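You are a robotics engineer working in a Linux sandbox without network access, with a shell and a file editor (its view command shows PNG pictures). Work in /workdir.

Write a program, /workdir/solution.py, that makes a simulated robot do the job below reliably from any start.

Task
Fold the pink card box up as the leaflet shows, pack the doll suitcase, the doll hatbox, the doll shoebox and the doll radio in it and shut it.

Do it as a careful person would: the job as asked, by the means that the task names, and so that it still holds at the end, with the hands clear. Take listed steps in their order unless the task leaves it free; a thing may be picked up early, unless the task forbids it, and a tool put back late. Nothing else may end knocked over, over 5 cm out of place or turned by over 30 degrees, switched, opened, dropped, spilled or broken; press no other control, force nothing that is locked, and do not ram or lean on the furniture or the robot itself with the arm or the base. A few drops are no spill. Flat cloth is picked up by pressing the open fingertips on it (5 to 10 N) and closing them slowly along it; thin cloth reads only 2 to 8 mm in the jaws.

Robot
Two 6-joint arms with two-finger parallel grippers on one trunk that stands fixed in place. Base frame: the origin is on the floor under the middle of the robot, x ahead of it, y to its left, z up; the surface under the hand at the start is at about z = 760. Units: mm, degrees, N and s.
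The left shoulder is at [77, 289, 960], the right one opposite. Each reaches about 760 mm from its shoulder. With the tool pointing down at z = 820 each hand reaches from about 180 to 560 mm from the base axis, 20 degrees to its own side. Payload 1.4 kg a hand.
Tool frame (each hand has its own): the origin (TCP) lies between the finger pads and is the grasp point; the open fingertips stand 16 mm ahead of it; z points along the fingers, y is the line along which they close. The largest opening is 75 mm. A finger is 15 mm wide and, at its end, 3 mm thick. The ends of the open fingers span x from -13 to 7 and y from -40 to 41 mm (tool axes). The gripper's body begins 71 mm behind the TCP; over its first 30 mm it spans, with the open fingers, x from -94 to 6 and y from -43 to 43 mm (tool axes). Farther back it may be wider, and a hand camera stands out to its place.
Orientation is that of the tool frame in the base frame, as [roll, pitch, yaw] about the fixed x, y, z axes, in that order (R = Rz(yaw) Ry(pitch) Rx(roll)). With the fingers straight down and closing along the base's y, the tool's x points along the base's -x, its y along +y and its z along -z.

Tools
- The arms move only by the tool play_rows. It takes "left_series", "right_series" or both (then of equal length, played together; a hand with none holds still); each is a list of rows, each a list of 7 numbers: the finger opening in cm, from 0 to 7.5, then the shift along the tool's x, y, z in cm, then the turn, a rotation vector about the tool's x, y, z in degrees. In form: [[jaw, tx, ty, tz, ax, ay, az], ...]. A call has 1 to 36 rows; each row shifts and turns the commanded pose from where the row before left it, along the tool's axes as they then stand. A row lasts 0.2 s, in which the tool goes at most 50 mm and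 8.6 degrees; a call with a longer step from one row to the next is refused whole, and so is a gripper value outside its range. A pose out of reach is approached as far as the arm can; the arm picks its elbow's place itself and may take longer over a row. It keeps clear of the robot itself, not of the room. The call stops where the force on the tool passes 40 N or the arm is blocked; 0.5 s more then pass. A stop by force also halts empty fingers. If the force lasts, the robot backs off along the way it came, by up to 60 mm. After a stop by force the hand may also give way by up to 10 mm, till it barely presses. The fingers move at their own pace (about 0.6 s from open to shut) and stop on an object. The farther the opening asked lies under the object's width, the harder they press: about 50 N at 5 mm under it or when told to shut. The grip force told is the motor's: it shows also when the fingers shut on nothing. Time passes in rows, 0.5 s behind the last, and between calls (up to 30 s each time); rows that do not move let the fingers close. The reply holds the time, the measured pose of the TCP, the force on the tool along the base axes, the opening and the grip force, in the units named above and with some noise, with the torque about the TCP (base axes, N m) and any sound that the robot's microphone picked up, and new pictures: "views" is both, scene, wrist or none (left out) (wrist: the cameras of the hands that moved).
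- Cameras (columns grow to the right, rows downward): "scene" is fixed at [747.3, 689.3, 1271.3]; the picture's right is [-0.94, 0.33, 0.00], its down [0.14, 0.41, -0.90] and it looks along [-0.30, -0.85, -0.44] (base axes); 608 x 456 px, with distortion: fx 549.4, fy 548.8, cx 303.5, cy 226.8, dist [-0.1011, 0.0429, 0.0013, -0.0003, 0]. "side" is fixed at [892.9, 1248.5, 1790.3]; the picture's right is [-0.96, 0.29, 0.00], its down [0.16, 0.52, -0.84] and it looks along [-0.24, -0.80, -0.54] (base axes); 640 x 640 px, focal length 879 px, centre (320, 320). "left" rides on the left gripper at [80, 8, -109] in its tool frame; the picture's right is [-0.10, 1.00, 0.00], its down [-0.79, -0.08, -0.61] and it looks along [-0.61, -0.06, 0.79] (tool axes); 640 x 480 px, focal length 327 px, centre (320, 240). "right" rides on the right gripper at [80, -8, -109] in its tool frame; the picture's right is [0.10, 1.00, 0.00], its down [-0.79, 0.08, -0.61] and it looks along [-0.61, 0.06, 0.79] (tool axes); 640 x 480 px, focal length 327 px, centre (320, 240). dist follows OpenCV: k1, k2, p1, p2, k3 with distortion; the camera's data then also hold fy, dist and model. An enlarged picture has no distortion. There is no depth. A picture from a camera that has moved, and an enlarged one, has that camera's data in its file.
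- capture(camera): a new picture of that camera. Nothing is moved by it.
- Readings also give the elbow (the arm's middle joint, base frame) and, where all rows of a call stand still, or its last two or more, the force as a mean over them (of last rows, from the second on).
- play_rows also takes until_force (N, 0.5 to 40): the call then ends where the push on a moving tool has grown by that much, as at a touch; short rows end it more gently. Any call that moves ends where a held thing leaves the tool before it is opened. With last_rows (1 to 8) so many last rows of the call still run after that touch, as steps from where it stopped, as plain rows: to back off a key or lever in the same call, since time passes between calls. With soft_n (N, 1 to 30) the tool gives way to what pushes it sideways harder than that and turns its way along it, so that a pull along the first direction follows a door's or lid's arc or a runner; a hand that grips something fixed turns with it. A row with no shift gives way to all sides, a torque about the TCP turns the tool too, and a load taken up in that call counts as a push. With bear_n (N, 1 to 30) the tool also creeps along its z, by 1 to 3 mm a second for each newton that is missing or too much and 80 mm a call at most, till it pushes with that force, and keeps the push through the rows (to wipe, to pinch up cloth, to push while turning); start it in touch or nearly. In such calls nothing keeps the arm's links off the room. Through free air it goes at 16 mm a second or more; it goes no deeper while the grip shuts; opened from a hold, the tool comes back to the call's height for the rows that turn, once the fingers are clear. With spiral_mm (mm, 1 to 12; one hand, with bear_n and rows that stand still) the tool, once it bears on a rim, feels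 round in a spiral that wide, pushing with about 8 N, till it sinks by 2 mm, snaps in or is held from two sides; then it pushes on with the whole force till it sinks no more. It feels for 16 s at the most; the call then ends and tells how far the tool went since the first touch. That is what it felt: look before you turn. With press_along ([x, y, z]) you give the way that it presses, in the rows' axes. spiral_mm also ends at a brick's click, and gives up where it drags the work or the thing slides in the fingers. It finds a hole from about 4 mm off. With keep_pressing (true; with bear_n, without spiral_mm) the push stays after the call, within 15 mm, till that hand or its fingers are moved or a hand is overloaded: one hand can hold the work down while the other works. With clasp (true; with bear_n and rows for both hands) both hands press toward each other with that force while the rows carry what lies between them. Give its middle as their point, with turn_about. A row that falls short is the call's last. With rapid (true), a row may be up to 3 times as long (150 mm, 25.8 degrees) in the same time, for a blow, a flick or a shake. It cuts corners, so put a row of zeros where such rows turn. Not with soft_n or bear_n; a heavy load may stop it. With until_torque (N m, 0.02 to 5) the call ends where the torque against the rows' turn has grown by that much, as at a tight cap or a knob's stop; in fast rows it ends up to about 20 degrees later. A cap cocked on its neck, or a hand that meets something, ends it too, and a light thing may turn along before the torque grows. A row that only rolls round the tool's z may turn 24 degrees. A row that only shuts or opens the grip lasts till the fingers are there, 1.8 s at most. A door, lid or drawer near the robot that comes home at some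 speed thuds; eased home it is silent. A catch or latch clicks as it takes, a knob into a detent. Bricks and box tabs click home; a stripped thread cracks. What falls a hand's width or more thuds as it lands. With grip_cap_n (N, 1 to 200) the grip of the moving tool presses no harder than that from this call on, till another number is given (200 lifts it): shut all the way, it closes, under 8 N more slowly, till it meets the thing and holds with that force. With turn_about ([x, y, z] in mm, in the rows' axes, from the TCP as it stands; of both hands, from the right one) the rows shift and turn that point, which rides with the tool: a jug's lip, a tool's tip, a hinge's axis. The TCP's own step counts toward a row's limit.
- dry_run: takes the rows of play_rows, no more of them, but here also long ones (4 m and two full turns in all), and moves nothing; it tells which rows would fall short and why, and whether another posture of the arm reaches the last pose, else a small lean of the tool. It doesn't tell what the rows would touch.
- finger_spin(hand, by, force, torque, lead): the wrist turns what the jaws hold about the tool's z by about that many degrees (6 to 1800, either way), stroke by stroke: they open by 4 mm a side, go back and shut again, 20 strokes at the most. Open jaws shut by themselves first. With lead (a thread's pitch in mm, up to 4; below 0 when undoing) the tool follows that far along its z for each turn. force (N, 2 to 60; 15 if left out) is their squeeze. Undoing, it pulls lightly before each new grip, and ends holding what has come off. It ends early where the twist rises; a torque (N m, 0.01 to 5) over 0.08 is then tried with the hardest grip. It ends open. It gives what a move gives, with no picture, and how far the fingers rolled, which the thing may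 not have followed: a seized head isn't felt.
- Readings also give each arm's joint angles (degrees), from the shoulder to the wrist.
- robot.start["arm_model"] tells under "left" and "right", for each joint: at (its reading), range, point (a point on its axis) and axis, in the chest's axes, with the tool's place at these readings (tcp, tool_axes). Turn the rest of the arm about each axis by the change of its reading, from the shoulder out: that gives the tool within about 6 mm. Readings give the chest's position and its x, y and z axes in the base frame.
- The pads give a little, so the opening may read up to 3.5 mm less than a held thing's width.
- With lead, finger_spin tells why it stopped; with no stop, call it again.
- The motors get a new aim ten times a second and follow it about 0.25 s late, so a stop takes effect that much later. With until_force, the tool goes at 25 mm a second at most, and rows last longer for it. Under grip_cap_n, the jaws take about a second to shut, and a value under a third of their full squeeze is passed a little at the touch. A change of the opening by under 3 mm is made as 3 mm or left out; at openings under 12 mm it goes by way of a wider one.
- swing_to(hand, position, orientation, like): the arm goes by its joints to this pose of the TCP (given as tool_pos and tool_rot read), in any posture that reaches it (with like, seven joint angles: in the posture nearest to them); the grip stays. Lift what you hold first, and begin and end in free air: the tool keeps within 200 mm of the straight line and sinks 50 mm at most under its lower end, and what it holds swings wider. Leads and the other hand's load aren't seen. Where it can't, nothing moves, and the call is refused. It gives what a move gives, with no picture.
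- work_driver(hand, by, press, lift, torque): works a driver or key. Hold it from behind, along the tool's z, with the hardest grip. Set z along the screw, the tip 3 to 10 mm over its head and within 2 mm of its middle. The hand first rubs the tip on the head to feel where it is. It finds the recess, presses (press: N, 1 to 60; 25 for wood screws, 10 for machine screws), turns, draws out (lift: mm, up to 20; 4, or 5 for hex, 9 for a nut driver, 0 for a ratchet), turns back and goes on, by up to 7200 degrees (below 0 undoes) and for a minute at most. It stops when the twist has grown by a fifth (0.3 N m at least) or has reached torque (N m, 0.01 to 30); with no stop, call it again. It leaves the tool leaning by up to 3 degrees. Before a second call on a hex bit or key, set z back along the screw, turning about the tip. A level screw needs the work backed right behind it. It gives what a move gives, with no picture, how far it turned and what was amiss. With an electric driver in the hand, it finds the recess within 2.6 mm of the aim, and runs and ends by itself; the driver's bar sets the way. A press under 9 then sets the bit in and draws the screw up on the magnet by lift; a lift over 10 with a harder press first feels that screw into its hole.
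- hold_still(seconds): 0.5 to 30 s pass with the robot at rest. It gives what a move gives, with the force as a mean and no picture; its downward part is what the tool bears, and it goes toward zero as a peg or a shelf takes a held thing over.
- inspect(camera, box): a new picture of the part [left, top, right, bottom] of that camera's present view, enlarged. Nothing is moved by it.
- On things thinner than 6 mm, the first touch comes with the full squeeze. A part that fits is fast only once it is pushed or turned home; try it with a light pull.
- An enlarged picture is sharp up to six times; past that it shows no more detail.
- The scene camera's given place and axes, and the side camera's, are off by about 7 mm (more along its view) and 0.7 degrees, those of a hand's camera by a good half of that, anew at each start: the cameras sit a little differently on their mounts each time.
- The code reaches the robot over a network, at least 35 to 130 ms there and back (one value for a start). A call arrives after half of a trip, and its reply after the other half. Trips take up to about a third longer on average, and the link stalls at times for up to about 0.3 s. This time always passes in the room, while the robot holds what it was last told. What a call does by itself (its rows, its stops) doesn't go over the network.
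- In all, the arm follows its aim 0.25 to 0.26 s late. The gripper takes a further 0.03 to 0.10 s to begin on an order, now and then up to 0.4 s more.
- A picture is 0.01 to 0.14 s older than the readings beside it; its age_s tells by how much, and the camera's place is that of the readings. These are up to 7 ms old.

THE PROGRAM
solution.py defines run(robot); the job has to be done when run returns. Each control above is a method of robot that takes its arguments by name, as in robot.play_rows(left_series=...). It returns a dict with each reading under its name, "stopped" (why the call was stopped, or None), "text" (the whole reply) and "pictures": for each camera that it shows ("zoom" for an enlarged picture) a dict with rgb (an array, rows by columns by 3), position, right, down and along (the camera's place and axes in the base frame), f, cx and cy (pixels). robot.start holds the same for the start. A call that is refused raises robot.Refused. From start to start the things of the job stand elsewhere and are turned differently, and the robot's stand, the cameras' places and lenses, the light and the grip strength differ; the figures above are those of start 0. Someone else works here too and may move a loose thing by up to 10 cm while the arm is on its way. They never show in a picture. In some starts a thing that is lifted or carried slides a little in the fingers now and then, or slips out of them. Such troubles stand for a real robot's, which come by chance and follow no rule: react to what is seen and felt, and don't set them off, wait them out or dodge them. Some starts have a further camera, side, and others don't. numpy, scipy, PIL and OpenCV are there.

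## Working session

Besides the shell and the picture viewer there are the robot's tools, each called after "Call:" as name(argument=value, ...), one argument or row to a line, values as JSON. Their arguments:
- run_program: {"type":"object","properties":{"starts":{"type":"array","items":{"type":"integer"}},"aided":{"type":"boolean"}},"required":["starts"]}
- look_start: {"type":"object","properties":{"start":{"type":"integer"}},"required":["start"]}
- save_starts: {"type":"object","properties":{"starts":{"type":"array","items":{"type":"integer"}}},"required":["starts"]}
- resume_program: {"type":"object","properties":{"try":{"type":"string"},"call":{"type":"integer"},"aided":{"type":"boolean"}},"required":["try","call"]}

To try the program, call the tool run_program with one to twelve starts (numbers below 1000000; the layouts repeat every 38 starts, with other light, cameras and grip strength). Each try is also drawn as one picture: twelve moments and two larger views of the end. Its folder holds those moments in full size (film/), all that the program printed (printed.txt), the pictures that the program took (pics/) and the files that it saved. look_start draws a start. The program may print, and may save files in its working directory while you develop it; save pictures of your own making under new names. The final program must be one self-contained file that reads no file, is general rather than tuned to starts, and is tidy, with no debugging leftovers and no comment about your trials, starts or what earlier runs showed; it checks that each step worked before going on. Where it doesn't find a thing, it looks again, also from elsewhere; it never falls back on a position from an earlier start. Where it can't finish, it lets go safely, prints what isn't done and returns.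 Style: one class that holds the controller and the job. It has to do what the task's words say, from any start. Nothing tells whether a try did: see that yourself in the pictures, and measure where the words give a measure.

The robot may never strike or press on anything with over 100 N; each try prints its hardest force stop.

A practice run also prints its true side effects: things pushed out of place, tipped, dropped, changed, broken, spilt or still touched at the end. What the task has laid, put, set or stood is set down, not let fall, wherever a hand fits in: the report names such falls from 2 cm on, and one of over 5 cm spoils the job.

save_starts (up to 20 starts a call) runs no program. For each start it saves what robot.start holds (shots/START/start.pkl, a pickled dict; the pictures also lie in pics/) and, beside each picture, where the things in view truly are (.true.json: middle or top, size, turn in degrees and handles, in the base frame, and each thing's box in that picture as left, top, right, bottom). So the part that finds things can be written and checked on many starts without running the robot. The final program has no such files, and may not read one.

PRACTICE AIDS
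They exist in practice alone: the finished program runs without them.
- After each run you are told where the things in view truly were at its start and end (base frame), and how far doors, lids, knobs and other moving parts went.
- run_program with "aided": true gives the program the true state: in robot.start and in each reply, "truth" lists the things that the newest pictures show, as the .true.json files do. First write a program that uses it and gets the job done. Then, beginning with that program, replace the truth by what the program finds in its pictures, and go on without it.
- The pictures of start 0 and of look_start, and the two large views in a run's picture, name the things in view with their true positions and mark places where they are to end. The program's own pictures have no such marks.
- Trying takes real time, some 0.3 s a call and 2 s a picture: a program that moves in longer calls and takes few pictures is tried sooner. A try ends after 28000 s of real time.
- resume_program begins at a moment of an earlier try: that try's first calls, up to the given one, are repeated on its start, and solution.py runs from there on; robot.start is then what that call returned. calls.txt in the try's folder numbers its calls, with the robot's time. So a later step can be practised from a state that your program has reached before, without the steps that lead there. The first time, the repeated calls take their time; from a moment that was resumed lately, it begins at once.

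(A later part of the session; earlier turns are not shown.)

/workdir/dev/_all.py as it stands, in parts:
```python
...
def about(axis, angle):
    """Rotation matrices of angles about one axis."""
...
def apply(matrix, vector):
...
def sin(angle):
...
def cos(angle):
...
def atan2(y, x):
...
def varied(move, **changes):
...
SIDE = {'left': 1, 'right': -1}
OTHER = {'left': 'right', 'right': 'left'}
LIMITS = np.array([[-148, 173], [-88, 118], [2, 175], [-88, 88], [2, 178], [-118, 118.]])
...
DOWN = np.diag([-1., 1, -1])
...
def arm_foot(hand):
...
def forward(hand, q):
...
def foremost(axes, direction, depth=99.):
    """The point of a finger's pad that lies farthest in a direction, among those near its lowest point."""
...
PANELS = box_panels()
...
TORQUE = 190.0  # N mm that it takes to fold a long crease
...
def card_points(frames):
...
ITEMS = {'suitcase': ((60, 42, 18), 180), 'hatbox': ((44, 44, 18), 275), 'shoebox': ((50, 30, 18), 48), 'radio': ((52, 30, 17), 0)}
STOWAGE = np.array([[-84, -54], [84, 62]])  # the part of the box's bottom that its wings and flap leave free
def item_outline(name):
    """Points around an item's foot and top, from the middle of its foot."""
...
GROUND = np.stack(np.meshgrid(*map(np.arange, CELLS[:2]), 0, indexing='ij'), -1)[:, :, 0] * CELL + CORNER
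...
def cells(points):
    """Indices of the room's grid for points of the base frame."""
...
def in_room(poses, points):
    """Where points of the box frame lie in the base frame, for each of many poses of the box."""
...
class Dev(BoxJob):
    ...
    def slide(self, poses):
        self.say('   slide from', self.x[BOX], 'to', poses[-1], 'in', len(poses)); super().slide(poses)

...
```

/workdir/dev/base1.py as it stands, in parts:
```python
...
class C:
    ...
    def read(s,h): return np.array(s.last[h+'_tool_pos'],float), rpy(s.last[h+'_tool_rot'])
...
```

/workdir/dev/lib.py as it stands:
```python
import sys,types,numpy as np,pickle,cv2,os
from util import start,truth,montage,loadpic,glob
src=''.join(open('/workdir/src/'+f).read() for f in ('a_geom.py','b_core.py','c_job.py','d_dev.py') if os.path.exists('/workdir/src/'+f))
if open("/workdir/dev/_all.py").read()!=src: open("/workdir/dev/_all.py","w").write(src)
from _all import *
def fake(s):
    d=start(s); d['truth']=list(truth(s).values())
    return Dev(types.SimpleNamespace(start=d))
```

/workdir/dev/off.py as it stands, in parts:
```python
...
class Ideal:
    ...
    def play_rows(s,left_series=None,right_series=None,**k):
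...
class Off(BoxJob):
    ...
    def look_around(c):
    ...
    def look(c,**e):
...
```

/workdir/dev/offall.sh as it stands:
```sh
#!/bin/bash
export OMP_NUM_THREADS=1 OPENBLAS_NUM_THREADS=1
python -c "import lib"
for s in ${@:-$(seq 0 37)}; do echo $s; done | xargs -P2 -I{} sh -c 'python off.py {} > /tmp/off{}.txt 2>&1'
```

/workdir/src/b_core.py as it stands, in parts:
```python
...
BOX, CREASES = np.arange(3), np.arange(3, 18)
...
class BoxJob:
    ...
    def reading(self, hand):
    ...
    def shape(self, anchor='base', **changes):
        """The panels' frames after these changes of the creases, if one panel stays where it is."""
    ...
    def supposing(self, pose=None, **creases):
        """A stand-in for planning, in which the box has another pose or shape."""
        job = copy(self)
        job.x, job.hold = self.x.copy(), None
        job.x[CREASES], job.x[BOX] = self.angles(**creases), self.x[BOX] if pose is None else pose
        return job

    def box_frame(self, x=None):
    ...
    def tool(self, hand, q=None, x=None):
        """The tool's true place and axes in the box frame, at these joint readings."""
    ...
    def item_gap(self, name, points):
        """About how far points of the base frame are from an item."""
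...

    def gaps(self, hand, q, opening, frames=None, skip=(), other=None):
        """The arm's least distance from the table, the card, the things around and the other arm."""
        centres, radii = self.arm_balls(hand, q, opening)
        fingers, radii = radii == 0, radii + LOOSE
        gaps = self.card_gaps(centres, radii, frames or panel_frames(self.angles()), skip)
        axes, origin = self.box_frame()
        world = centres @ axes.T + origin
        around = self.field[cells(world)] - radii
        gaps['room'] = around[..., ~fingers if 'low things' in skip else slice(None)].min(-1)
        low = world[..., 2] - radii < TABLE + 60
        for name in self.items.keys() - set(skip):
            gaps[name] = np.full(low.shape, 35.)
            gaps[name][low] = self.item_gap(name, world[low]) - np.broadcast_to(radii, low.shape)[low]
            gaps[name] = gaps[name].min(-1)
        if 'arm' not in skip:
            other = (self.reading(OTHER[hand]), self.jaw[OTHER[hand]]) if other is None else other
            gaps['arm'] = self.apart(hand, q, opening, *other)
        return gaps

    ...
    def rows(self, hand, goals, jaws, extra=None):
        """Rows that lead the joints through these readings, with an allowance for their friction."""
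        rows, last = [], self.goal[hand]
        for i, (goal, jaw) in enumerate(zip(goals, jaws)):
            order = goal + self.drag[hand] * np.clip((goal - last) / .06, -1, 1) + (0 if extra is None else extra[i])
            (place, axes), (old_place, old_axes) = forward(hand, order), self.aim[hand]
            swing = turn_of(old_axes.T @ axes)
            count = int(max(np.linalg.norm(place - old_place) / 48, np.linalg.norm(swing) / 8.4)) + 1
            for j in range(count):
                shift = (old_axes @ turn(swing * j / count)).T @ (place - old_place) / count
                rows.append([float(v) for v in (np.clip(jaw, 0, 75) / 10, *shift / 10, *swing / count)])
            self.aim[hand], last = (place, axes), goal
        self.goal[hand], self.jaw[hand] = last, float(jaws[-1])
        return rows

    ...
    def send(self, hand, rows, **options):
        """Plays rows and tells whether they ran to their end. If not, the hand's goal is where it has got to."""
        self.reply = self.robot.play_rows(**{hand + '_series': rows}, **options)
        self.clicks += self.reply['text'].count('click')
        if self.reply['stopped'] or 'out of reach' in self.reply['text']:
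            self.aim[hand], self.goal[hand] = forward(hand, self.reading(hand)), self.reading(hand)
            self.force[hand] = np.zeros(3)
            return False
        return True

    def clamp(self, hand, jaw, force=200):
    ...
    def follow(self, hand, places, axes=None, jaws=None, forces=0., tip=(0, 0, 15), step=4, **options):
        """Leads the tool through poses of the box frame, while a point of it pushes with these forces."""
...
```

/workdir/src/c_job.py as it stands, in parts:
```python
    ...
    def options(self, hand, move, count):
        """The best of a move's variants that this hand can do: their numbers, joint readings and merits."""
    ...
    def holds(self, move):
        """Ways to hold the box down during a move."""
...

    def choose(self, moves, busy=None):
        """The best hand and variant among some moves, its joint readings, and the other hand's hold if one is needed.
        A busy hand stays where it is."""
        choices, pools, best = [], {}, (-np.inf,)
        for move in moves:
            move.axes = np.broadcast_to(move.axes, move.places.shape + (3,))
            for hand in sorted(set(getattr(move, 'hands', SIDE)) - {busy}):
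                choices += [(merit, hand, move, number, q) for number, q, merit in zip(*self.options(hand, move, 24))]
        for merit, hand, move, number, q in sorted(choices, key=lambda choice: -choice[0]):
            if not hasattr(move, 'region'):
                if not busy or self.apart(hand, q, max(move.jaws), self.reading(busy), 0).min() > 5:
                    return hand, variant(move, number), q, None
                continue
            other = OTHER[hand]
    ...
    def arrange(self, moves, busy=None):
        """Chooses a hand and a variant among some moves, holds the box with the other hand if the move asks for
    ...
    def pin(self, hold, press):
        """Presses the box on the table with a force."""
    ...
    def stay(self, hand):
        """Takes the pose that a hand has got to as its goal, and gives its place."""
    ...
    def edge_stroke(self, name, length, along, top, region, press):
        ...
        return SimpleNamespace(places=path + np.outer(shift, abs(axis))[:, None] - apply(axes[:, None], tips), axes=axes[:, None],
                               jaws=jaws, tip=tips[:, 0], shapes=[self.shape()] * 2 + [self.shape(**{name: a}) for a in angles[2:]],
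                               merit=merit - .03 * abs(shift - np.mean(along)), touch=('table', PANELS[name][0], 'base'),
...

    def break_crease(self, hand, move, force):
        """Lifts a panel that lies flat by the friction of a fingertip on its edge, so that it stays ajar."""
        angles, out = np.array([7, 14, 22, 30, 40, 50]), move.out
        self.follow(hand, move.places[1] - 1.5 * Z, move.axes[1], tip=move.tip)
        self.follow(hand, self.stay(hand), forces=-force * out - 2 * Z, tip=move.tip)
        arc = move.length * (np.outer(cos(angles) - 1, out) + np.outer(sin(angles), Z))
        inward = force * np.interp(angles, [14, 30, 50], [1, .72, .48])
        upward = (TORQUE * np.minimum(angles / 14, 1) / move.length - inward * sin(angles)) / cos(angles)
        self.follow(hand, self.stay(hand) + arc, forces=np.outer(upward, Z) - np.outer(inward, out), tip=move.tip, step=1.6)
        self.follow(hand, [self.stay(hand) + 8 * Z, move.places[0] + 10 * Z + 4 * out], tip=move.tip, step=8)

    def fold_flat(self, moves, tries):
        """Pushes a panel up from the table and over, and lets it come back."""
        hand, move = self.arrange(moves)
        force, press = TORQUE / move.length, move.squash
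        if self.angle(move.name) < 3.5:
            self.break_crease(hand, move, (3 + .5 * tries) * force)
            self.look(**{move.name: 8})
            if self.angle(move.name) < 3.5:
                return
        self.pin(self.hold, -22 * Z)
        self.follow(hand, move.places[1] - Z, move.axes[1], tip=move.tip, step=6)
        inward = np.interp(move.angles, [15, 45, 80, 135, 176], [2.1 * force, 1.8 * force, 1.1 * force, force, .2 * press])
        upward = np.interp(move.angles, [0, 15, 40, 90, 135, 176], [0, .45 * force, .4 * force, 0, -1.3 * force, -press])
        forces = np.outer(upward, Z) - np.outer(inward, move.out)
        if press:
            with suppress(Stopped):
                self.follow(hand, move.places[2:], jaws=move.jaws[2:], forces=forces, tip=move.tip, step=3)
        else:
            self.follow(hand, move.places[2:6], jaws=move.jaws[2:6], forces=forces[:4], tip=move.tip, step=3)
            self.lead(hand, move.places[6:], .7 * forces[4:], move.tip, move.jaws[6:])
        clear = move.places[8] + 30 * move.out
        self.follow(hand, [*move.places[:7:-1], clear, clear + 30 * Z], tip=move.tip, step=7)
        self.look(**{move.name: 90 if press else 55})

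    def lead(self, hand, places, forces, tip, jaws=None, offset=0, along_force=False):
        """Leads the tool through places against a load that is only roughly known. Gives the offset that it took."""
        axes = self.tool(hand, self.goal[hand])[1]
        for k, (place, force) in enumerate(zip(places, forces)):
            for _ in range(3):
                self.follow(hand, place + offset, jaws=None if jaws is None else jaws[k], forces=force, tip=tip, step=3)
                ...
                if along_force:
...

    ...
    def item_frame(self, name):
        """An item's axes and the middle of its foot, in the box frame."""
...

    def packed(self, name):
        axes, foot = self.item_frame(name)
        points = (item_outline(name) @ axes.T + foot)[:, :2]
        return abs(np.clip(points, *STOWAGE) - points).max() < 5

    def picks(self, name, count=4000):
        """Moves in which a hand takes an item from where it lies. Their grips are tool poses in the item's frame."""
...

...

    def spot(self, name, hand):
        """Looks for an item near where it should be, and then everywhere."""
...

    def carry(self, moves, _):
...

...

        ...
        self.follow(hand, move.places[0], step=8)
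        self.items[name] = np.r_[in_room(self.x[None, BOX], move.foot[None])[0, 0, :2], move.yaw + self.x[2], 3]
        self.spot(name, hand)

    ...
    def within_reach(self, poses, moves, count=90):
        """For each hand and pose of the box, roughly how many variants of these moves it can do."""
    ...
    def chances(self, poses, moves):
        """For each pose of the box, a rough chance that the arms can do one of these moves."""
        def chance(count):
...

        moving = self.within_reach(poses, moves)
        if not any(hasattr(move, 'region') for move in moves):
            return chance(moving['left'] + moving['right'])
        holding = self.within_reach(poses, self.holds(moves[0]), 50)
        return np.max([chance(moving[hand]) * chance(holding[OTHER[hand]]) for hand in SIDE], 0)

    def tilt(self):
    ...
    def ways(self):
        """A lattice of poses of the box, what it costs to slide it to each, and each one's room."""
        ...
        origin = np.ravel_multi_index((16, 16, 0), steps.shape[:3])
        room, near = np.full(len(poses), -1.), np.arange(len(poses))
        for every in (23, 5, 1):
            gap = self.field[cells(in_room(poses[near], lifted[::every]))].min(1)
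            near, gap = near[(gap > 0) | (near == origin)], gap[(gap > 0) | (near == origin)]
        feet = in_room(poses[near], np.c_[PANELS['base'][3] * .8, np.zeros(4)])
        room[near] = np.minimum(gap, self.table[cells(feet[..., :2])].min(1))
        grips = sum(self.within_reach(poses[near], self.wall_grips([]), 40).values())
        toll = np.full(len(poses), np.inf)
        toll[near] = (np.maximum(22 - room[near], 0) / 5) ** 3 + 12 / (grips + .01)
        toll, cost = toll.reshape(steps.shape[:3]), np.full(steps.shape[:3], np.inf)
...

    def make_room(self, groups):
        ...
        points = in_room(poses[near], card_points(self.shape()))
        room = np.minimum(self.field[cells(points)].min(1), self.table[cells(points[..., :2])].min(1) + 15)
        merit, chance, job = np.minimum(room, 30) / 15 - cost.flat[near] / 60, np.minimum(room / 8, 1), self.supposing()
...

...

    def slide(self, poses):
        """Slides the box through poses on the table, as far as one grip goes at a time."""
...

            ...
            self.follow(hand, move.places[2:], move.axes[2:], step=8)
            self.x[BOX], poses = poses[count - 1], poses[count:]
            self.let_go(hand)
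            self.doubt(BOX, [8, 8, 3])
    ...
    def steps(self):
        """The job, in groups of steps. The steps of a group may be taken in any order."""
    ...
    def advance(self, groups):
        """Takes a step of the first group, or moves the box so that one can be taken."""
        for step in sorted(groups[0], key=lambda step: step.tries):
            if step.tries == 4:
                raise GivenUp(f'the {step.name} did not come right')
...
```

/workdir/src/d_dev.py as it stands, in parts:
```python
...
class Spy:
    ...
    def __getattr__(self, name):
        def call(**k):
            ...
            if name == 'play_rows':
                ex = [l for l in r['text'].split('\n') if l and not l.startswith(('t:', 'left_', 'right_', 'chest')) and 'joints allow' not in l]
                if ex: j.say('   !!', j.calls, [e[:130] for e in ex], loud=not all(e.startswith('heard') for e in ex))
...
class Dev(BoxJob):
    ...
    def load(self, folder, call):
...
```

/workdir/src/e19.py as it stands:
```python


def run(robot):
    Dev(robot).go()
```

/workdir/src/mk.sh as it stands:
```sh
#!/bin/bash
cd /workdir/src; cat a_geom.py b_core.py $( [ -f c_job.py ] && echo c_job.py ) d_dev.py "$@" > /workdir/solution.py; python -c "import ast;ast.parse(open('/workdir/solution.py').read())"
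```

View /workdir/runs/059_start33/film.png

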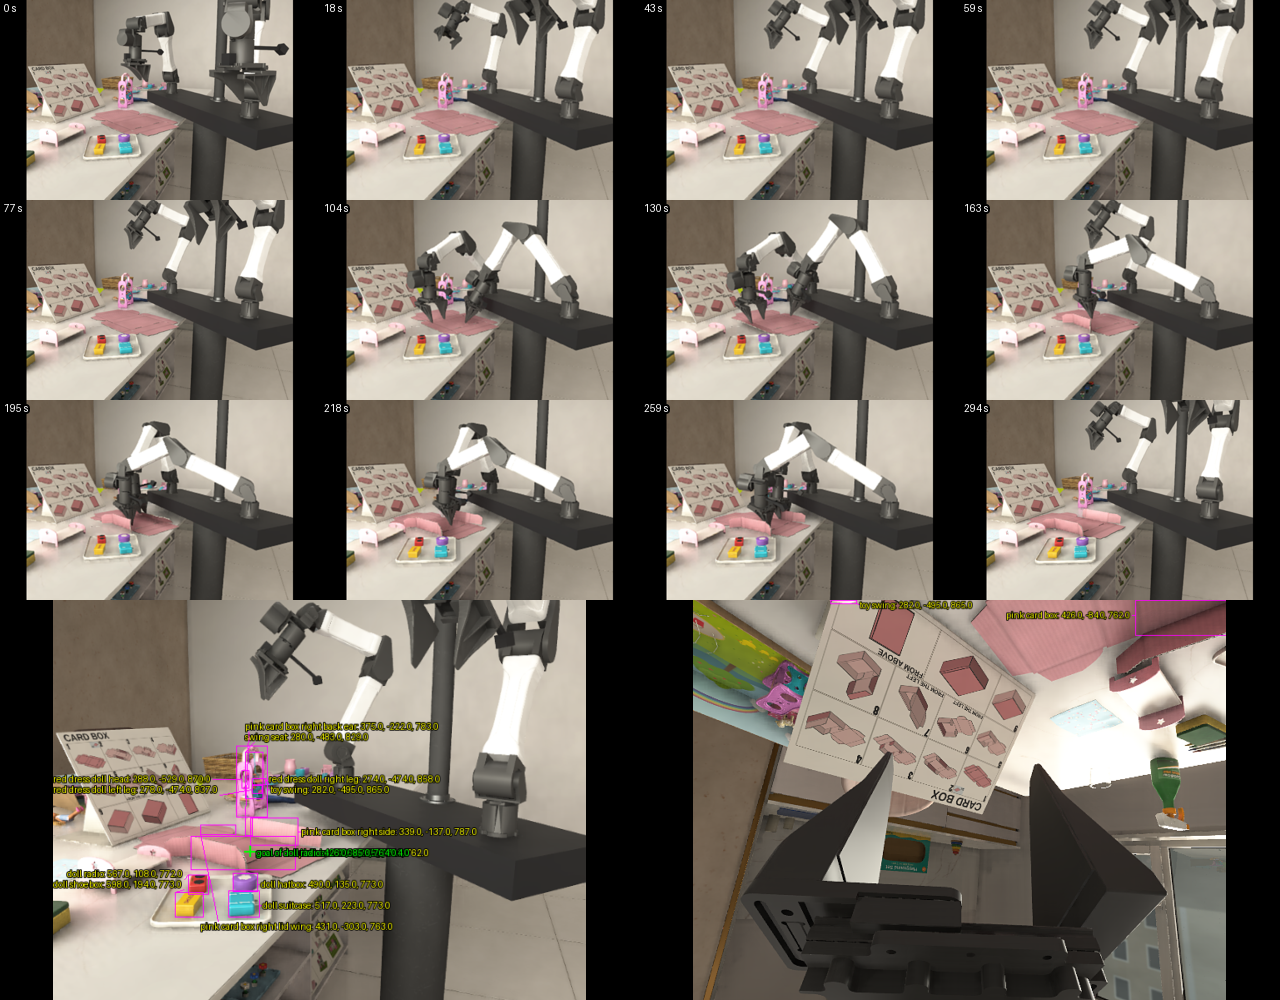

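```bash
cd /workdir/runs/059_start33; sed -n '95,99p' calls.txt | cut -c1-700; grep -rhao "stopped in row[^']*" /workdir/runs/0[0-4]*/printed.txt | awk '{print length($0), $0}' | sort -rn | head -4
```

```text
95 186.8 s play_rows
96 194.6 s play_rows
97 197.0 s play_rows
98 202.4 s play_rows
99 202.4 s inspect
160 stopped in row 9 (right hand): the force on the tool passed its limit at 45 N (the readings are from after the stop); the commanded pose is now the measured one
102 stopped in row 4 (left hand): the held thing left the tool; the commanded pose is now the measured one
102 stopped in row 3 (left hand): the held thing left the tool; the commanded pose is now the measured one
102 stopped in row 3 (left hand): the held thing left the tool; the commanded pose is now the measured one
```

```bash
cd /workdir/src; python - <<'EOF'
s=open('b_core.py').read()
s=s.replace("""            (place, axes), (old_place, old_axes) = forward(hand, order), self.aim[hand]
""","""            (place, axes), (old_place, old_axes) = forward(hand, np.clip(order, *(LIMITS + [1, -1]).T)), self.aim[hand]
""")
s=s.replace('''        """Plays rows and tells whether they ran to their end. If not, the hand's goal is where it has got to."""
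        self.reply = self.robot.play_rows(**{hand + '_series': rows}, **options)
        self.clicks += self.reply['text'].count('click')
        if self.reply['stopped'] or 'out of reach' in self.reply['text']:
            self.aim[hand], self.goal[hand] = forward(hand, self.reading(hand)), self.reading(hand)
            self.force[hand] = np.zeros(3)
            return False
        return True
''','''        """Plays rows and tells whether they ran to their end. After a stop, both hands rest where they have got to."""
        self.reply = self.robot.play_rows(**{hand + '_series': rows}, **options)
        self.clicks += self.reply['text'].count('click')
        halted = list(SIDE) if self.reply['stopped'] else [hand] * ('out of reach' in self.reply['text'])
        for hand in halted:
            self.aim[hand], self.goal[hand], self.force[hand] = forward(hand, self.reading(hand)), self.reading(hand), 0 * Z
        return not halted
''')
open('b_core.py','w').write(s)
s=open('c_job.py').read()
s=s.replace("jaws=jaws, tip=tips[:, 0], shapes=[self.shape()] * 2 + [self.shape(**{name: a}) for a in angles[2:]],","jaws=jaws, tips=tips, shapes=[self.shape()] * 2 + [self.shape(**{name: a}) for a in angles[2:]],")
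a=s.index("    def break_crease("); b=s.index("    def lead(")
s=s[:a]+'''    def break_crease(self, hand, move, force):
        """Lifts a panel that lies flat by the friction of a fingertip on its edge, so that it stays ajar."""
        angles, out, tip = np.array([7, 14, 22, 30, 40, 50]), move.out, move.tips[0]
        self.follow(hand, move.places[1] - 1.5 * Z, move.axes[1], tip=tip)
        self.follow(hand, self.stay(hand), forces=-force * out - 2 * Z, tip=tip)
        arc = move.length * (np.outer(cos(angles) - 1, out) + np.outer(sin(angles), Z))
        inward = force * np.interp(angles, [14, 30, 50], [1, .72, .48])
        upward = (TORQUE * np.minimum(angles / 14, 1) / move.length - inward * sin(angles)) / cos(angles)
        self.follow(hand, self.stay(hand) + arc, forces=np.outer(upward, Z) - np.outer(inward, out), tip=tip, step=1.6)
        self.follow(hand, [self.stay(hand) + 8 * Z, move.places[0] + 10 * Z + 4 * out], move.axes[1], tip=tip, step=8)

    def squash(self, hand, move):
        """Presses a panel that leans inward as far down as it goes, by force and not by way."""
        tip, axes = move.tips[-1], move.axes[-1]
        for share in (.3, .5, .75, 1, 1, 1):
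            place, turned = self.tool(hand)
            spoke = place + turned @ tip - PANELS[move.name][1]
            angle = 90 + atan2(-spoke @ move.out, spoke[2])
            spot = place + turned @ tip + (move.length - 14 - np.hypot(spoke @ move.out, spoke[2])) * (cos(angle) * move.out + sin(angle) * Z)
            slant = min(angle + 20, 170)
            self.follow(hand, spot - axes @ tip, axes, forces=max(share * move.squash, 8) * (cos(slant) * Z - sin(slant) * move.out), tip=tip)
            if angle > 168:
                break

    def fold_flat(self, moves, tries):
        """Pushes a panel up from the table and over, and lets it come back."""
        hand, move = self.arrange(moves)
        force, tip = TORQUE / move.length, move.tips[6]
        if self.angle(move.name) < 3.5:
            self.break_crease(hand, move, (3 + .5 * tries) * force)
            self.look(**{move.name: 8})
            if self.angle(move.name) < 3.5:
                return
        self.pin(self.hold, -22 * Z)
        self.follow(hand, move.places[1] - Z, move.axes[1], tip=tip, step=6)
        inward = force * np.interp(move.angles, [15, 45, 80, 135], [2.1, 1.8, 1.1, 1])
        upward = force * np.interp(move.angles, [0, 15, 40, 90, 135], [0, .45, .4, 0, -1.3])
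        forces = np.outer(upward, Z) - np.outer(inward, move.out)
        if move.squash:
            self.follow(hand, move.places[2:11], jaws=move.jaws[2:11], forces=forces[:9], tip=tip, step=3)
            with suppress(Stopped):
                self.squash(hand, move)
        else:
            self.follow(hand, move.places[2:6], jaws=move.jaws[2:6], forces=forces[:4], tip=tip, step=3)
            self.lead(hand, move.places[6:], .7 * forces[4:], tip, move.jaws[6:])
        clear = move.places[8] + 30 * move.out
        self.follow(hand, [*move.places[:7:-1], clear, clear + 30 * Z], move.axes[1], tip=tip, step=7)
        self.look(**{move.name: 90 if move.squash else 55})

'''+s[b:]
open('c_job.py','w').write(s)
s=open('d_dev.py').read()
s=s.replace("not l.startswith(('t:', 'left_', 'right_', 'chest'))","not l.startswith(('t:', 'left_', 'right_', 'chest', 'stops so far'))")
open('d_dev.py','w').write(s)
EOF
cd ../dev; cat > t61.py <<'EOF'
from off import *
s=int(sys.argv[1]); c=Off(s); c.x,c.items,_=pickle.load(open(f'/tmp/off{s}.pkl','rb')); c.look_around()
G=c.steps(); step=[t for g in G for t in g if t.name==sys.argv[2]][0]
poses,cost=c.ways(); cost=cost.ravel()
print('reachable',(cost<900).sum(),(cost<1e9).sum(), 'least costs',np.sort(cost)[:10])
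pts=in_room(poses,card_points(c.shape())); room=c.field[cells(pts)].min(1); tab=c.table[cells(pts[...,:2])].min(1)
ok=np.nonzero(room>3)[0]; ch=c.chances(poses[ok],step.moves(c))
d=np.linalg.norm((((poses[ok]-c.x[BOX])+[0,0,180])%[1e9,1e9,360]-[0,0,180]),axis=1)
d=np.hypot(np.linalg.norm(poses[ok,:2]-c.x[:2],axis=1),3*((poses[ok,2]-c.x[2]+180)%360-180))
o=np.argsort(d+1e4*(ch<.3))[:12]
for i in o: print(poses[ok[i]]-c.x[BOX],'ch %.2f'%ch[i],'room',room[ok[i]].round(),'tab',tab[ok[i]].round(),'cost',cost[ok[i]].round())
print('now room',c.field[cells(in_room(c.x[None,BOX],card_points(c.shape())))].min())
EOF
python t61.py 6 earR;  python t61.py 8 earR; python t61.py 13 earR
```

```text
reachable 1 1 least costs [ 0. inf inf inf inf inf inf inf inf inf]
[83.  -7.8 10. ] ch 0.31 room 27.0 tab 7.0 cost inf
[83.  10.2 10. ] ch 0.31 room 27.0 tab 10.0 cost inf
[ 80.3  24.5 350. ] ch 0.30 room 18.0 tab 0.0 cost inf
[90.  0.  0.] ch 0.31 room 34.0 tab 14.0 cost inf
[90. 18.  0.] ch 0.31 room 28.0 tab 7.0 cost inf
[ 90. -18.   0.] ch 0.31 room 21.0 tab 0.0 cost inf
[ 83.  -25.8  10. ] ch 0.31 room 14.0 tab 0.0 cost inf
[83.  28.2 10. ] ch 0.37 room 14.0 tab 0.0 cost inf
[ 80.3  42.5 350. ] ch 0.35 room 7.0 tab 0.0 cost inf
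[90. 36.  0.] ch 0.40 room 14.0 tab 0.0 cost inf
[77.4  1.3 20. ] ch 0.34 room 22.0 tab 10.0 cost inf
[ 83.  -43.8  10. ] ch 0.31 room 7.0 tab 0.0 cost inf
now room 0.0
reachable 1 1 least costs [ 0. inf inf inf inf inf inf inf inf inf]
[ 14.3  48.5 240. ] ch 0.62 room 5.0 tab 0.0 cost inf
[  3.9 -20.7 130. ] ch 0.38 room 5.0 tab 0.0 cost inf
[  0.2  38.8 230. ] ch 0.43 room 17.0 tab 0.0 cost inf
[ 18.2  38.8 230. ] ch 0.52 room 18.0 tab 0.0 cost inf
[ 36.2  38.8 230. ] ch 0.36 room 10.0 tab 0.0 cost inf
[  0.2  56.8 230. ] ch 0.51 room 14.0 tab 0.0 cost inf
[ 18.2  56.8 230. ] ch 0.52 room 5.0 tab 0.0 cost inf
[  3.9 105.3 130. ] ch 0.72 room 5.0 tab 0.0 cost inf
[  3.9 123.3 130. ] ch 0.75 room 5.0 tab 0.0 cost inf
[  3.9 141.3 130. ] ch 0.76 room 5.0 tab 0.0 cost inf
[ 14.2  -0.5 140. ] ch 0.50 room 12.0 tab 0.0 cost inf
[ 14.2  17.5 140. ] ch 0.60 room 7.0 tab 0.0 cost inf
now room 0.0
reachable 1 1 least costs [ 0. inf inf inf inf inf inf inf inf inf]
[54.  0.  0.] ch 0.30 room 5.0 tab 0.0 cost inf
[54. 18.  0.] ch 0.32 room 17.0 tab 0.0 cost inf
[48.3  9.2 10. ] ch 0.38 room 7.0 tab 0.0 cost inf
[54. 36.  0.] ch 0.34 room 17.0 tab 0.0 cost inf
[ 61.2   7.7 350. ] ch 0.39 room 5.0 tab 0.0 cost inf
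[ 61.2  25.7 350. ] ch 0.40 room 18.0 tab 0.0 cost inf
[72. 18.  0.] ch 0.41 room 5.0 tab 0.0 cost inf
[54. 54.  0.] ch 0.34 room 5.0 tab 0.0 cost inf
[72. 36.  0.] ch 0.41 room 7.0 tab 0.0 cost inf
[ 61.2  43.7 350. ] ch 0.40 room 27.0 tab 0.0 cost inf
[ 79.2  25.7 350. ] ch 0.40 room 5.0 tab 0.0 cost inf
[ 61.2  61.7 350. ] ch 0.42 room 21.0 tab 0.0 cost inf
now room 0.0
```

```bash
cd /workdir/src; python - <<'EOF'
s=open('b_core.py').read()
s=s.replace('''    def gaps(self, hand, q,''','''    def room_gaps(self, points):
        """Distance of points of the base frame from the things around and the items that are still to be packed."""
        loose = [self.item_gap(name, points).clip(0) for name in self.items if not self.packed(name)]
        return reduce(np.minimum, loose, self.field[cells(points)])

    def gaps(self, hand, q,''')
open('b_core.py','w').write(s)
s=open('c_job.py').read()
s=s.replace('''    def choose(self, moves, busy=None):''','''    def card_clear(self, poses, move):
        """For each pose of the box, whether the card that a move raises stays clear of the things around."""
        points, now = np.array([card_points(shape) for shape in move.shapes[::-2]]), card_points(self.shape())
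        points = points[points[..., 2] > now[:, 2] + 12][::3]
        return (self.field[cells(in_room(poses, points))] > 0).all(1)

    def choose(self, moves, busy=None):''')
s=s.replace('''        for move in moves:
            move.axes = np.broadcast_to(move.axes, move.places.shape + (3,))
            for hand in sorted(set(getattr(move, 'hands', SIDE)) - {busy}):
''','''        for move in moves:
            move.axes = np.broadcast_to(move.axes, move.places.shape + (3,))
            for hand in sorted(set(getattr(move, 'hands', SIDE)) - {busy}) * int(self.card_clear(self.x[None, BOX], move)[0]):
''')
s=s.replace('''        moving = self.within_reach(poses, moves)
        if not any(hasattr(move, 'region') for move in moves):
            return chance(moving['left'] + moving['right'])
        holding = self.within_reach(poses, self.holds(moves[0]), 50)
        return np.max([chance(moving[hand]) * chance(holding[OTHER[hand]]) for hand in SIDE], 0)
''','''        if not moves or hasattr(moves[0], 'anywhere'):
            return np.ones(len(poses))
        moving = self.within_reach(poses, moves)
        if not hasattr(moves[0], 'region'):
            return chance(moving['left'] + moving['right'])
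        holding = self.within_reach(poses, self.holds(moves[0]), 50)
        return np.max([chance(moving[hand]) * chance(holding[OTHER[hand]]) for hand in SIDE], 0) * self.card_clear(poses, moves[0])
''')
s=s.replace('''        room, near = np.full(len(poses), -1.), np.arange(len(poses))
        for every in (23, 5, 1):
            gap = self.field[cells(in_room(poses[near], lifted[::every]))].min(1)
            near, gap = near[(gap > 0) | (near == origin)], gap[(gap > 0) | (near == origin)]
        feet = in_room(poses[near], np.c_[PANELS['base'][3] * .8, np.zeros(4)])
        room[near] = np.minimum(gap, self.table[cells(feet[..., :2])].min(1))
''','''        room, near = np.full(len(poses), -1.), np.arange(len(poses))
        hits = (self.room_gaps(in_room(self.x[None, BOX], lifted)) == 0).sum()
        for every in (23, 5, 1):
            near = near[(self.field[cells(in_room(poses[near], lifted[::every]))] == 0).sum(1) <= hits]
        gaps = self.room_gaps(in_room(poses[near], lifted))
        near, gaps = near[(gaps == 0).sum(1) <= hits], gaps[(gaps == 0).sum(1) <= hits]
        feet = in_room(poses[near], np.c_[PANELS['base'][3] * .8, np.zeros(4)])
        room[near] = np.minimum(gaps.min(1) - (gaps == 0).sum(1), self.table[cells(feet[..., :2])].min(1))
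''')
s=s.replace("room = np.minimum(self.field[cells(points)].min(1), self.table[cells(points[..., :2])].min(1) + 15)","room = np.minimum(self.room_gaps(points).min(1), self.table[cells(points[..., :2])].min(1) + 15)")
a=s.index("    def picks("); b=s.index("    def spot(")
s=s[:a]+'''    def picks(self, name, steepest, count=4000):
        """Moves in which a hand takes an item from where it lies. Their grips are tool poses in the item's frame, once
        the fingers have turned it square."""
        (axes, foot), size, moves = self.item_frame(name), ITEMS[name][0], []
        for yaw, width, length in ((0, size[1], size[0]), (90, size[0], size[1])):
            yaws = self.random.uniform(0, 360, count) if name == 'hatbox' else yaw + self.random.choice([0., 180.], count)
            pitches = self.random.uniform(-steepest, steepest, count)
            rolls, skews = (self.random.uniform(-most, most, count) * self.random.random(count) for most in (11, max(steepest - 45, 0)))
            tools = about(Z, yaws) @ about(Y, pitches) @ about(X, rolls) @ DOWN
            heights = 3.5 + abs(sin(rolls)) * (width / 2 + 12) - apply(tools, foremost(tools, -Z))[:, 2]
            grips, turns = apply(tools, [1, 0, -9]) * [1, 1, 0] + np.outer(heights, Z), axes @ about(Z, skews)
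            places = apply(turns[:, None], np.stack([grips + 35 * (Z - tools[..., 2]), grips], 1)) + foot
            moves.append(SimpleNamespace(
                places=places, axes=(turns @ tools)[:, None].repeat(2, 1), jaws=[min(width + 26, 75)] * 2, shapes=[self.shape()] * 2,
                merit=-.08 * abs(pitches) - .2 * abs(rolls) - .15 * abs(skews) - max(width - 50, 0) / 3, touch=(), skip=(name, 'low things'),
                grip=grips, tool=tools, skew=skews, width=width))
        return moves

    def lays(self, name, steepest, feet, yaws, merit, count=1500, **more):
        """Moves that set an item down at one of some poses of the box frame, in a grip that can take it up."""
        moves = []
        for pick, hand in product(self.picks(name, steepest), SIDE):
            numbers, _, merits = self.options(hand, pick, 60)
            if len(numbers) and len(feet):
                which, pose = self.random.integers(len(numbers), size=count), self.random.integers(len(feet), size=count)
                grips, tools, turns = pick.grip[numbers[which]], pick.tool[numbers[which]], about(Z, yaws[pose])
                places = (apply(turns, grips) + feet[pose])[:, None] + [68 * Z, 0 * Z]
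                moves.append(varied(pick, places=places, axes=(turns @ tools)[:, None], jaws=[pick.width + 12] * 2, hands=[hand],
                                    merit=merits[which] + merit[pose], grip=grips, tool=tools, skew=pick.skew[numbers[which]],
                                    foot=feet[pose], yaw=yaws[pose], wide=pick.jaws[0], item=name, **more))
        return moves

    def fetch_moves(self, name, count=3000):
        """Moves that bring an item from afar to a bare place on the table, where it can be taken from above."""
        axes, origin = self.box_frame()
        places = GROUND[(self.table > 35) & (self.room_gaps(GROUND + 25 * Z) > 12)]
        far = np.min([np.linalg.norm(places - arm_foot(hand), axis=1) for hand in SIDE], 0)
        feet = (places - origin) @ axes
        room = np.linalg.norm(feet[:, None, :2] - card_points(self.shape())[::4, :2], axis=2).min(1)
        keep = self.random.choice(np.nonzero(room > 60)[0], count)
        merit = .1 * np.minimum(room, 90) - .04 * np.maximum(far - 520, 0) + .1 * np.minimum(self.table[cells(places[:, :2])], 60)
        return self.lays(name, 78, feet[keep], self.random.uniform(0, 360, count), merit[keep], anywhere=True)

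    def pack_moves(self, name, count=6000):
        """Moves that set an item down in a free corner of the box."""
        feet = np.c_[self.random.uniform(*STOWAGE + [[15], [-15]], (count, 2)), np.full(count, 3.5)]
        yaws = 90 * self.random.integers(4, size=count) + self.random.normal(0, 12 if name != 'hatbox' else 45, count)
        points = item_outline(name) @ about(Z, -yaws) + feet[:, None]
        walls = np.minimum(points[..., :2] - STOWAGE[0], STOWAGE[1] - points[..., :2]).min(1)
        others = [self.item_gap(other, in_room(self.x[None, BOX], points)[0]).min(1) for other in self.items if other != name]
        others = np.min(others, 0)
        good = (walls.min(1) > 0) & (others > 7)
        merit = .3 * np.minimum(others, 14) - .2 * abs(walls - 5).sum(1)
        return self.lays(name, 45, feet[good], yaws[good], merit[good]) or self.fetch_moves(name)

'''+s[b:]
s=s.replace('''            axes, foot = self.item_frame(name)
            return np.array([move.grip + 35 * (Z - move.tool[:, 2]), move.grip]) @ axes.T + foot, axes @ move.tool
''','''            axes, foot = self.item_frame(name)
            axes = axes @ about(Z, move.skew)
            return np.array([move.grip + 35 * (Z - move.tool[:, 2]), move.grip]) @ axes.T + foot, axes @ move.tool
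''')
s=s.replace("move.yaw + self.x[2], 3]","move.yaw + self.x[2], move.foot[2]]")
s=s.replace('''        for step in sorted(groups[0], key=lambda step: step.tries):
            if''','''        for step in 3 * sorted(groups[0], key=lambda step: step.tries):
            if''')
s=s.replace('''            self.x[BOX], poses = poses[count - 1], poses[count:]
''','''            self.shift_box(poses[count - 1])
            poses = poses[count:]
''')
s=s.replace('''    def slide(self, poses):''','''    def shift_box(self, pose):
        """Takes it that the box has come to a pose, with the items in it."""
        frames = {name: self.item_frame(name) for name in self.items if self.packed(name)}
        self.x[BOX] = pose
        for name, (axes, foot) in frames.items():
            self.put(name, foot, atan2(axes[1, 0], axes[0, 0]))

    def slide(self, poses):''')
s=s.replace('''    def packed(self, name):''','''    def put(self, name, foot, yaw):
        """Takes it that an item stands at a pose of the box frame."""
        self.items[name] = np.r_[in_room(self.x[None, BOX], foot[None])[0, 0, :2], yaw + self.x[2], foot[2]]

    def packed(self, name):''')
s=s.replace("""        self.items[name] = np.r_[in_room(self.x[None, BOX], move.foot[None])[0, 0, :2], move.yaw + self.x[2], move.foot[2]]
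""","""        self.put(name, move.foot, move.yaw)
""")
open('c_job.py','w').write(s)
s=open('b_core.py').read()
s=s.replace('''        job.x, job.hold = self.x.copy(), None
        job.x[CREASES], job.x[BOX] = self.angles(**creases), self.x[BOX] if pose is None else pose
''','''        job.x, job.items, job.hold = self.x.copy(), dict(self.items), None
        job.x[CREASES] = self.angles(**creases)
        job.shift_box(self.x[BOX] if pose is None else pose)
''')
open('b_core.py','w').write(s)
EOF
cd ../dev; ./offall.sh; python offsum.py
```

```text
Still running in the background as job /tmp/bash_jobs.1000/c062a09a9541 (pid 10381).
```

```bash
cat /tmp/bash_jobs.1000/c062a09a9541/stdout /tmp/bash_jobs.1000/c062a09a9541/stderr
```

```text
0 siL siR reL reR eaL eaR fr >5 in ta wiL wiR fl ba P P P P li DONE ('709', '18')
1 siL >3 siR reL reR eaL eaR fr >1 in ta >18 wiL wiR fl >15 ba P P P P li DONE ('793', '46')
2 siL siR reL reR eaR >7 eaL fr in ta fl >17 wiL wiR >16 ba P P P P li DONE ('745', '40')
3 siL siR reR eaL eaR reL fr >5 in ta >16 wiL wiR fl >15 ba P P P P li DONE ('744', '38')
4 siL siR reL reR eaL eaR >3 fr in ta >6 wiL wiR fl ba P P P P li DONE ('752', '33')
5 siL siR reL reR eaL eaR fr in ta wiL >12 wiR fl >13 ba P P P >10 P >6 li DONE ('869', '39')
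6 siL >5 siR reL reR eaL eaR fr in ta >18 wiL wiR fl >19 ba P P P P li DONE ('778', '37')
7 siL >6 siR reL reR eaL >1 eaR fr in ta wiR >18 wiL fl >20 ba P P P P >15 li DONE ('854', '49')
8 siL >5 siR reL reR eaL >1 eaR fr in ta >18 wiL wiR fl >15 ba P P P P >16 li DONE ('828', '52')
9 siL >4 siR reL reR eaL eaR fr in ta wiR >5 wiL fl ba P P P P li DONE ('718', '34')
10 siL siR reR eaL reL eaR fr in ta >16 wiL wiR fl >7 ba P P P P li DONE ('752', '34')
11 siL >11 siR reL eaL eaR reR !box_has_no_pla ('233', '14')
12 siL siR reL reR eaL eaR fr in ta >9 wiL wiR fl ba P P P >11 >13 >12 !box_has_no_pla ('634', '22')
13 siL >2 siR reL reR eaL >2 eaR fr in ta wiR >14 fl wiL >18 ba P P P P li DONE ('791', '62')
14 siL >5 siR reL reR eaL eaR fr in ta fl wiL >6 wiR >6 ba P P P P li DONE ('784', '43')
15 siL siR reL reR eaL eaR fr >8 in ta wiL wiR fl ba P P P >3 !box_has_no_pla >7 >7 !box_has_no_pla ('618', '18')
16 siL siR reL reR eaL eaR fr >5 in ta fl >12 wiL wiR >15 ba P P P >10 P li DONE ('827', '41')
17 siL >5 siR reL reR eaL >1 eaR fr >4 in ta wiL >20 wiR fl >16 ba P P P P >15 li DONE ('865', '51')
18 siL >6 siR reL reR eaL eaR fr in ta wiL >12 wiR fl >15 ba P P P P li DONE ('791', '37')
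19 siL siR reL reR eaL >7 eaR fr in ta wiL wiR fl >1 ba P P P !box_has_no_pla >4 P li DONE ('727', '49')
20 siL siR reL reR eaL eaR fr >17 in ta wiR fl >8 !and_can_slide_ >9 !and_can_slide_ >10 !and_can_slide_ ('432', '14')
21 siL >3 siR reL reR eaL >3 eaR fr in ta >17 wiL wiR fl >14 ba P P P P li DONE ('830', '43')
22 siL siR reL reR eaL eaR fr in ta >10 wiL wiR fl >7 ba P P !box_has_no_pla ('629', '30')
23 siL >3 siR reL reR eaL >1 eaR fr >2 in ta >19 wiL wiR fl >16 ba P P P P >11 li DONE ('870', '54')
24 siL siR reL reR eaL eaR fr >8 in ta fl wiR >13 wiL >14 ba P P P P >1 li DONE ('779', '36')
25 siL siR reL reR eaL eaR fr in ta >10 wiL wiR fl >9 >2 ba P P P P !box_has_no_pla ('684', '45')
26 siL >4 siR reL reR eaL >4 eaR fr in ta wiL >6 wiR fl ba P P P P li DONE ('747', '46')
27 siL siR reL reR eaL eaR fr in ta >13 wiL wiR fl >16 ba P P P P li DONE ('700', '30')
28 siL siR reL reR eaL eaR fr in ta >17 wiL wiR fl >17 ba P P P P >4 li DONE ('780', '52')
29 siL siR reL reR eaL eaR fr >4 in ta >17 wiL wiR fl >14 ba P P P P li DONE ('737', '37')
30 siL siR reL reR eaL eaR fr >12 in ta wiL wiR fl >15 ba P P P !box_has_no_pla ('616', '33')
31 siL siR reL reR eaL eaR fr >7 in ta wiL wiR fl ba P P P P li DONE ('713', '22')
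32 siL siR reL reR eaL eaR fr in ta wiR fl >8 wiL ba P P P P >9 li DONE ('730', '26')
33 siL siR reL reR eaL eaR fr in ta wiL wiR fl ba P P P P >2 li DONE ('725', '16')
34 siL siR reL reR eaL eaR fr in ta wiR fl >4 wiL ba P P P P li DONE ('707', '20')
35 siL siR reL reR eaL eaR fr >6 in ta wiL wiR fl ba P P P P li DONE ('719', '19')
36 siR >3 siL reL reR eaL eaR fr in ta wiR >11 wiL fl >16 ba P P P P li DONE ('766', '39')
37 siL siR reL reR eaL >4 eaR fr >1 in ta wiR >16 wiL fl >18 ba P P P P >6 !arms_find_no_f li DONE ('865', '66')
```

```bash
cd /workdir/src; ./mk.sh e19.py; cat > /workdir/dev/lg.py <<'EOF'
"""lg.py RUN START [from-call [to-call]] : show a log; lg.py RUN : summary"""
import sys,glob,re
run=sys.argv[1]
if len(sys.argv)>2:
    lo=int(sys.argv[3]) if len(sys.argv)>3 else 0; hi=int(sys.argv[4]) if len(sys.argv)>4 else 9999; call=0
    for l in open(glob.glob(f'/workdir/runs/{run}*_start{sys.argv[2]}/log.txt')[0]):
        m=re.match(r' *(?:ADVANCE call |!! )?(\d+) ',l)
        if m: call=int(m[1])
        if lo<=call<=hi:
            l=re.sub(r'(-?\d+\.\d*)',lambda m:str(round(float(m[1]))),l.rstrip()); l=re.sub(r' +',' ',l).replace('[ ','[').replace(' ]',']').replace('array','')
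            if not l.startswith('ADVANCE'): print(re.sub(r' t=\d+/\d+','',l)[:170])
else:
    for f in sorted(sum((glob.glob(f'/workdir/runs/{r}*_start*/log.txt') for r in run.split(',')),[])):
        o=[]; ang={}; cur=None
        def close():
            if cur: o.append(f"{cur[0]}@{cur[1]}" + (f"={ang.get(cur[0],0)}" if cur[0] in ang else ''))
        for l in open(f):
            for n,v in re.findall(r'(\w+)=(-?\d+)',l): ang[n]=v
            if l.startswith('ADVANCE'): close(); cur=None; call=l.split()[2]
            elif 'STEP' in l: cur=(l.split()[1],call)
            elif 'slide from' in l: cur=('>'+l.split()[-1],call)
            elif l.startswith('TROUBLE'): close(); cur=None; o.append('!('+l[8:48].strip()+')')
            elif 'passed its limit' in l: o.append('!STOP')
        close(); print(f.split('/')[-2],' '.join(o),'t',ang.get('t'))
EOF
python /workdir/dev/lg.py 059
```

```text
059_start33 sideL@39=12 !(the right arm was stopped: out of reach) sideL@60=86 !STOP sideR@76=76 sideR@102=64 !STOP sideR@117=81 !STOP sideR@134=77 t 286
```

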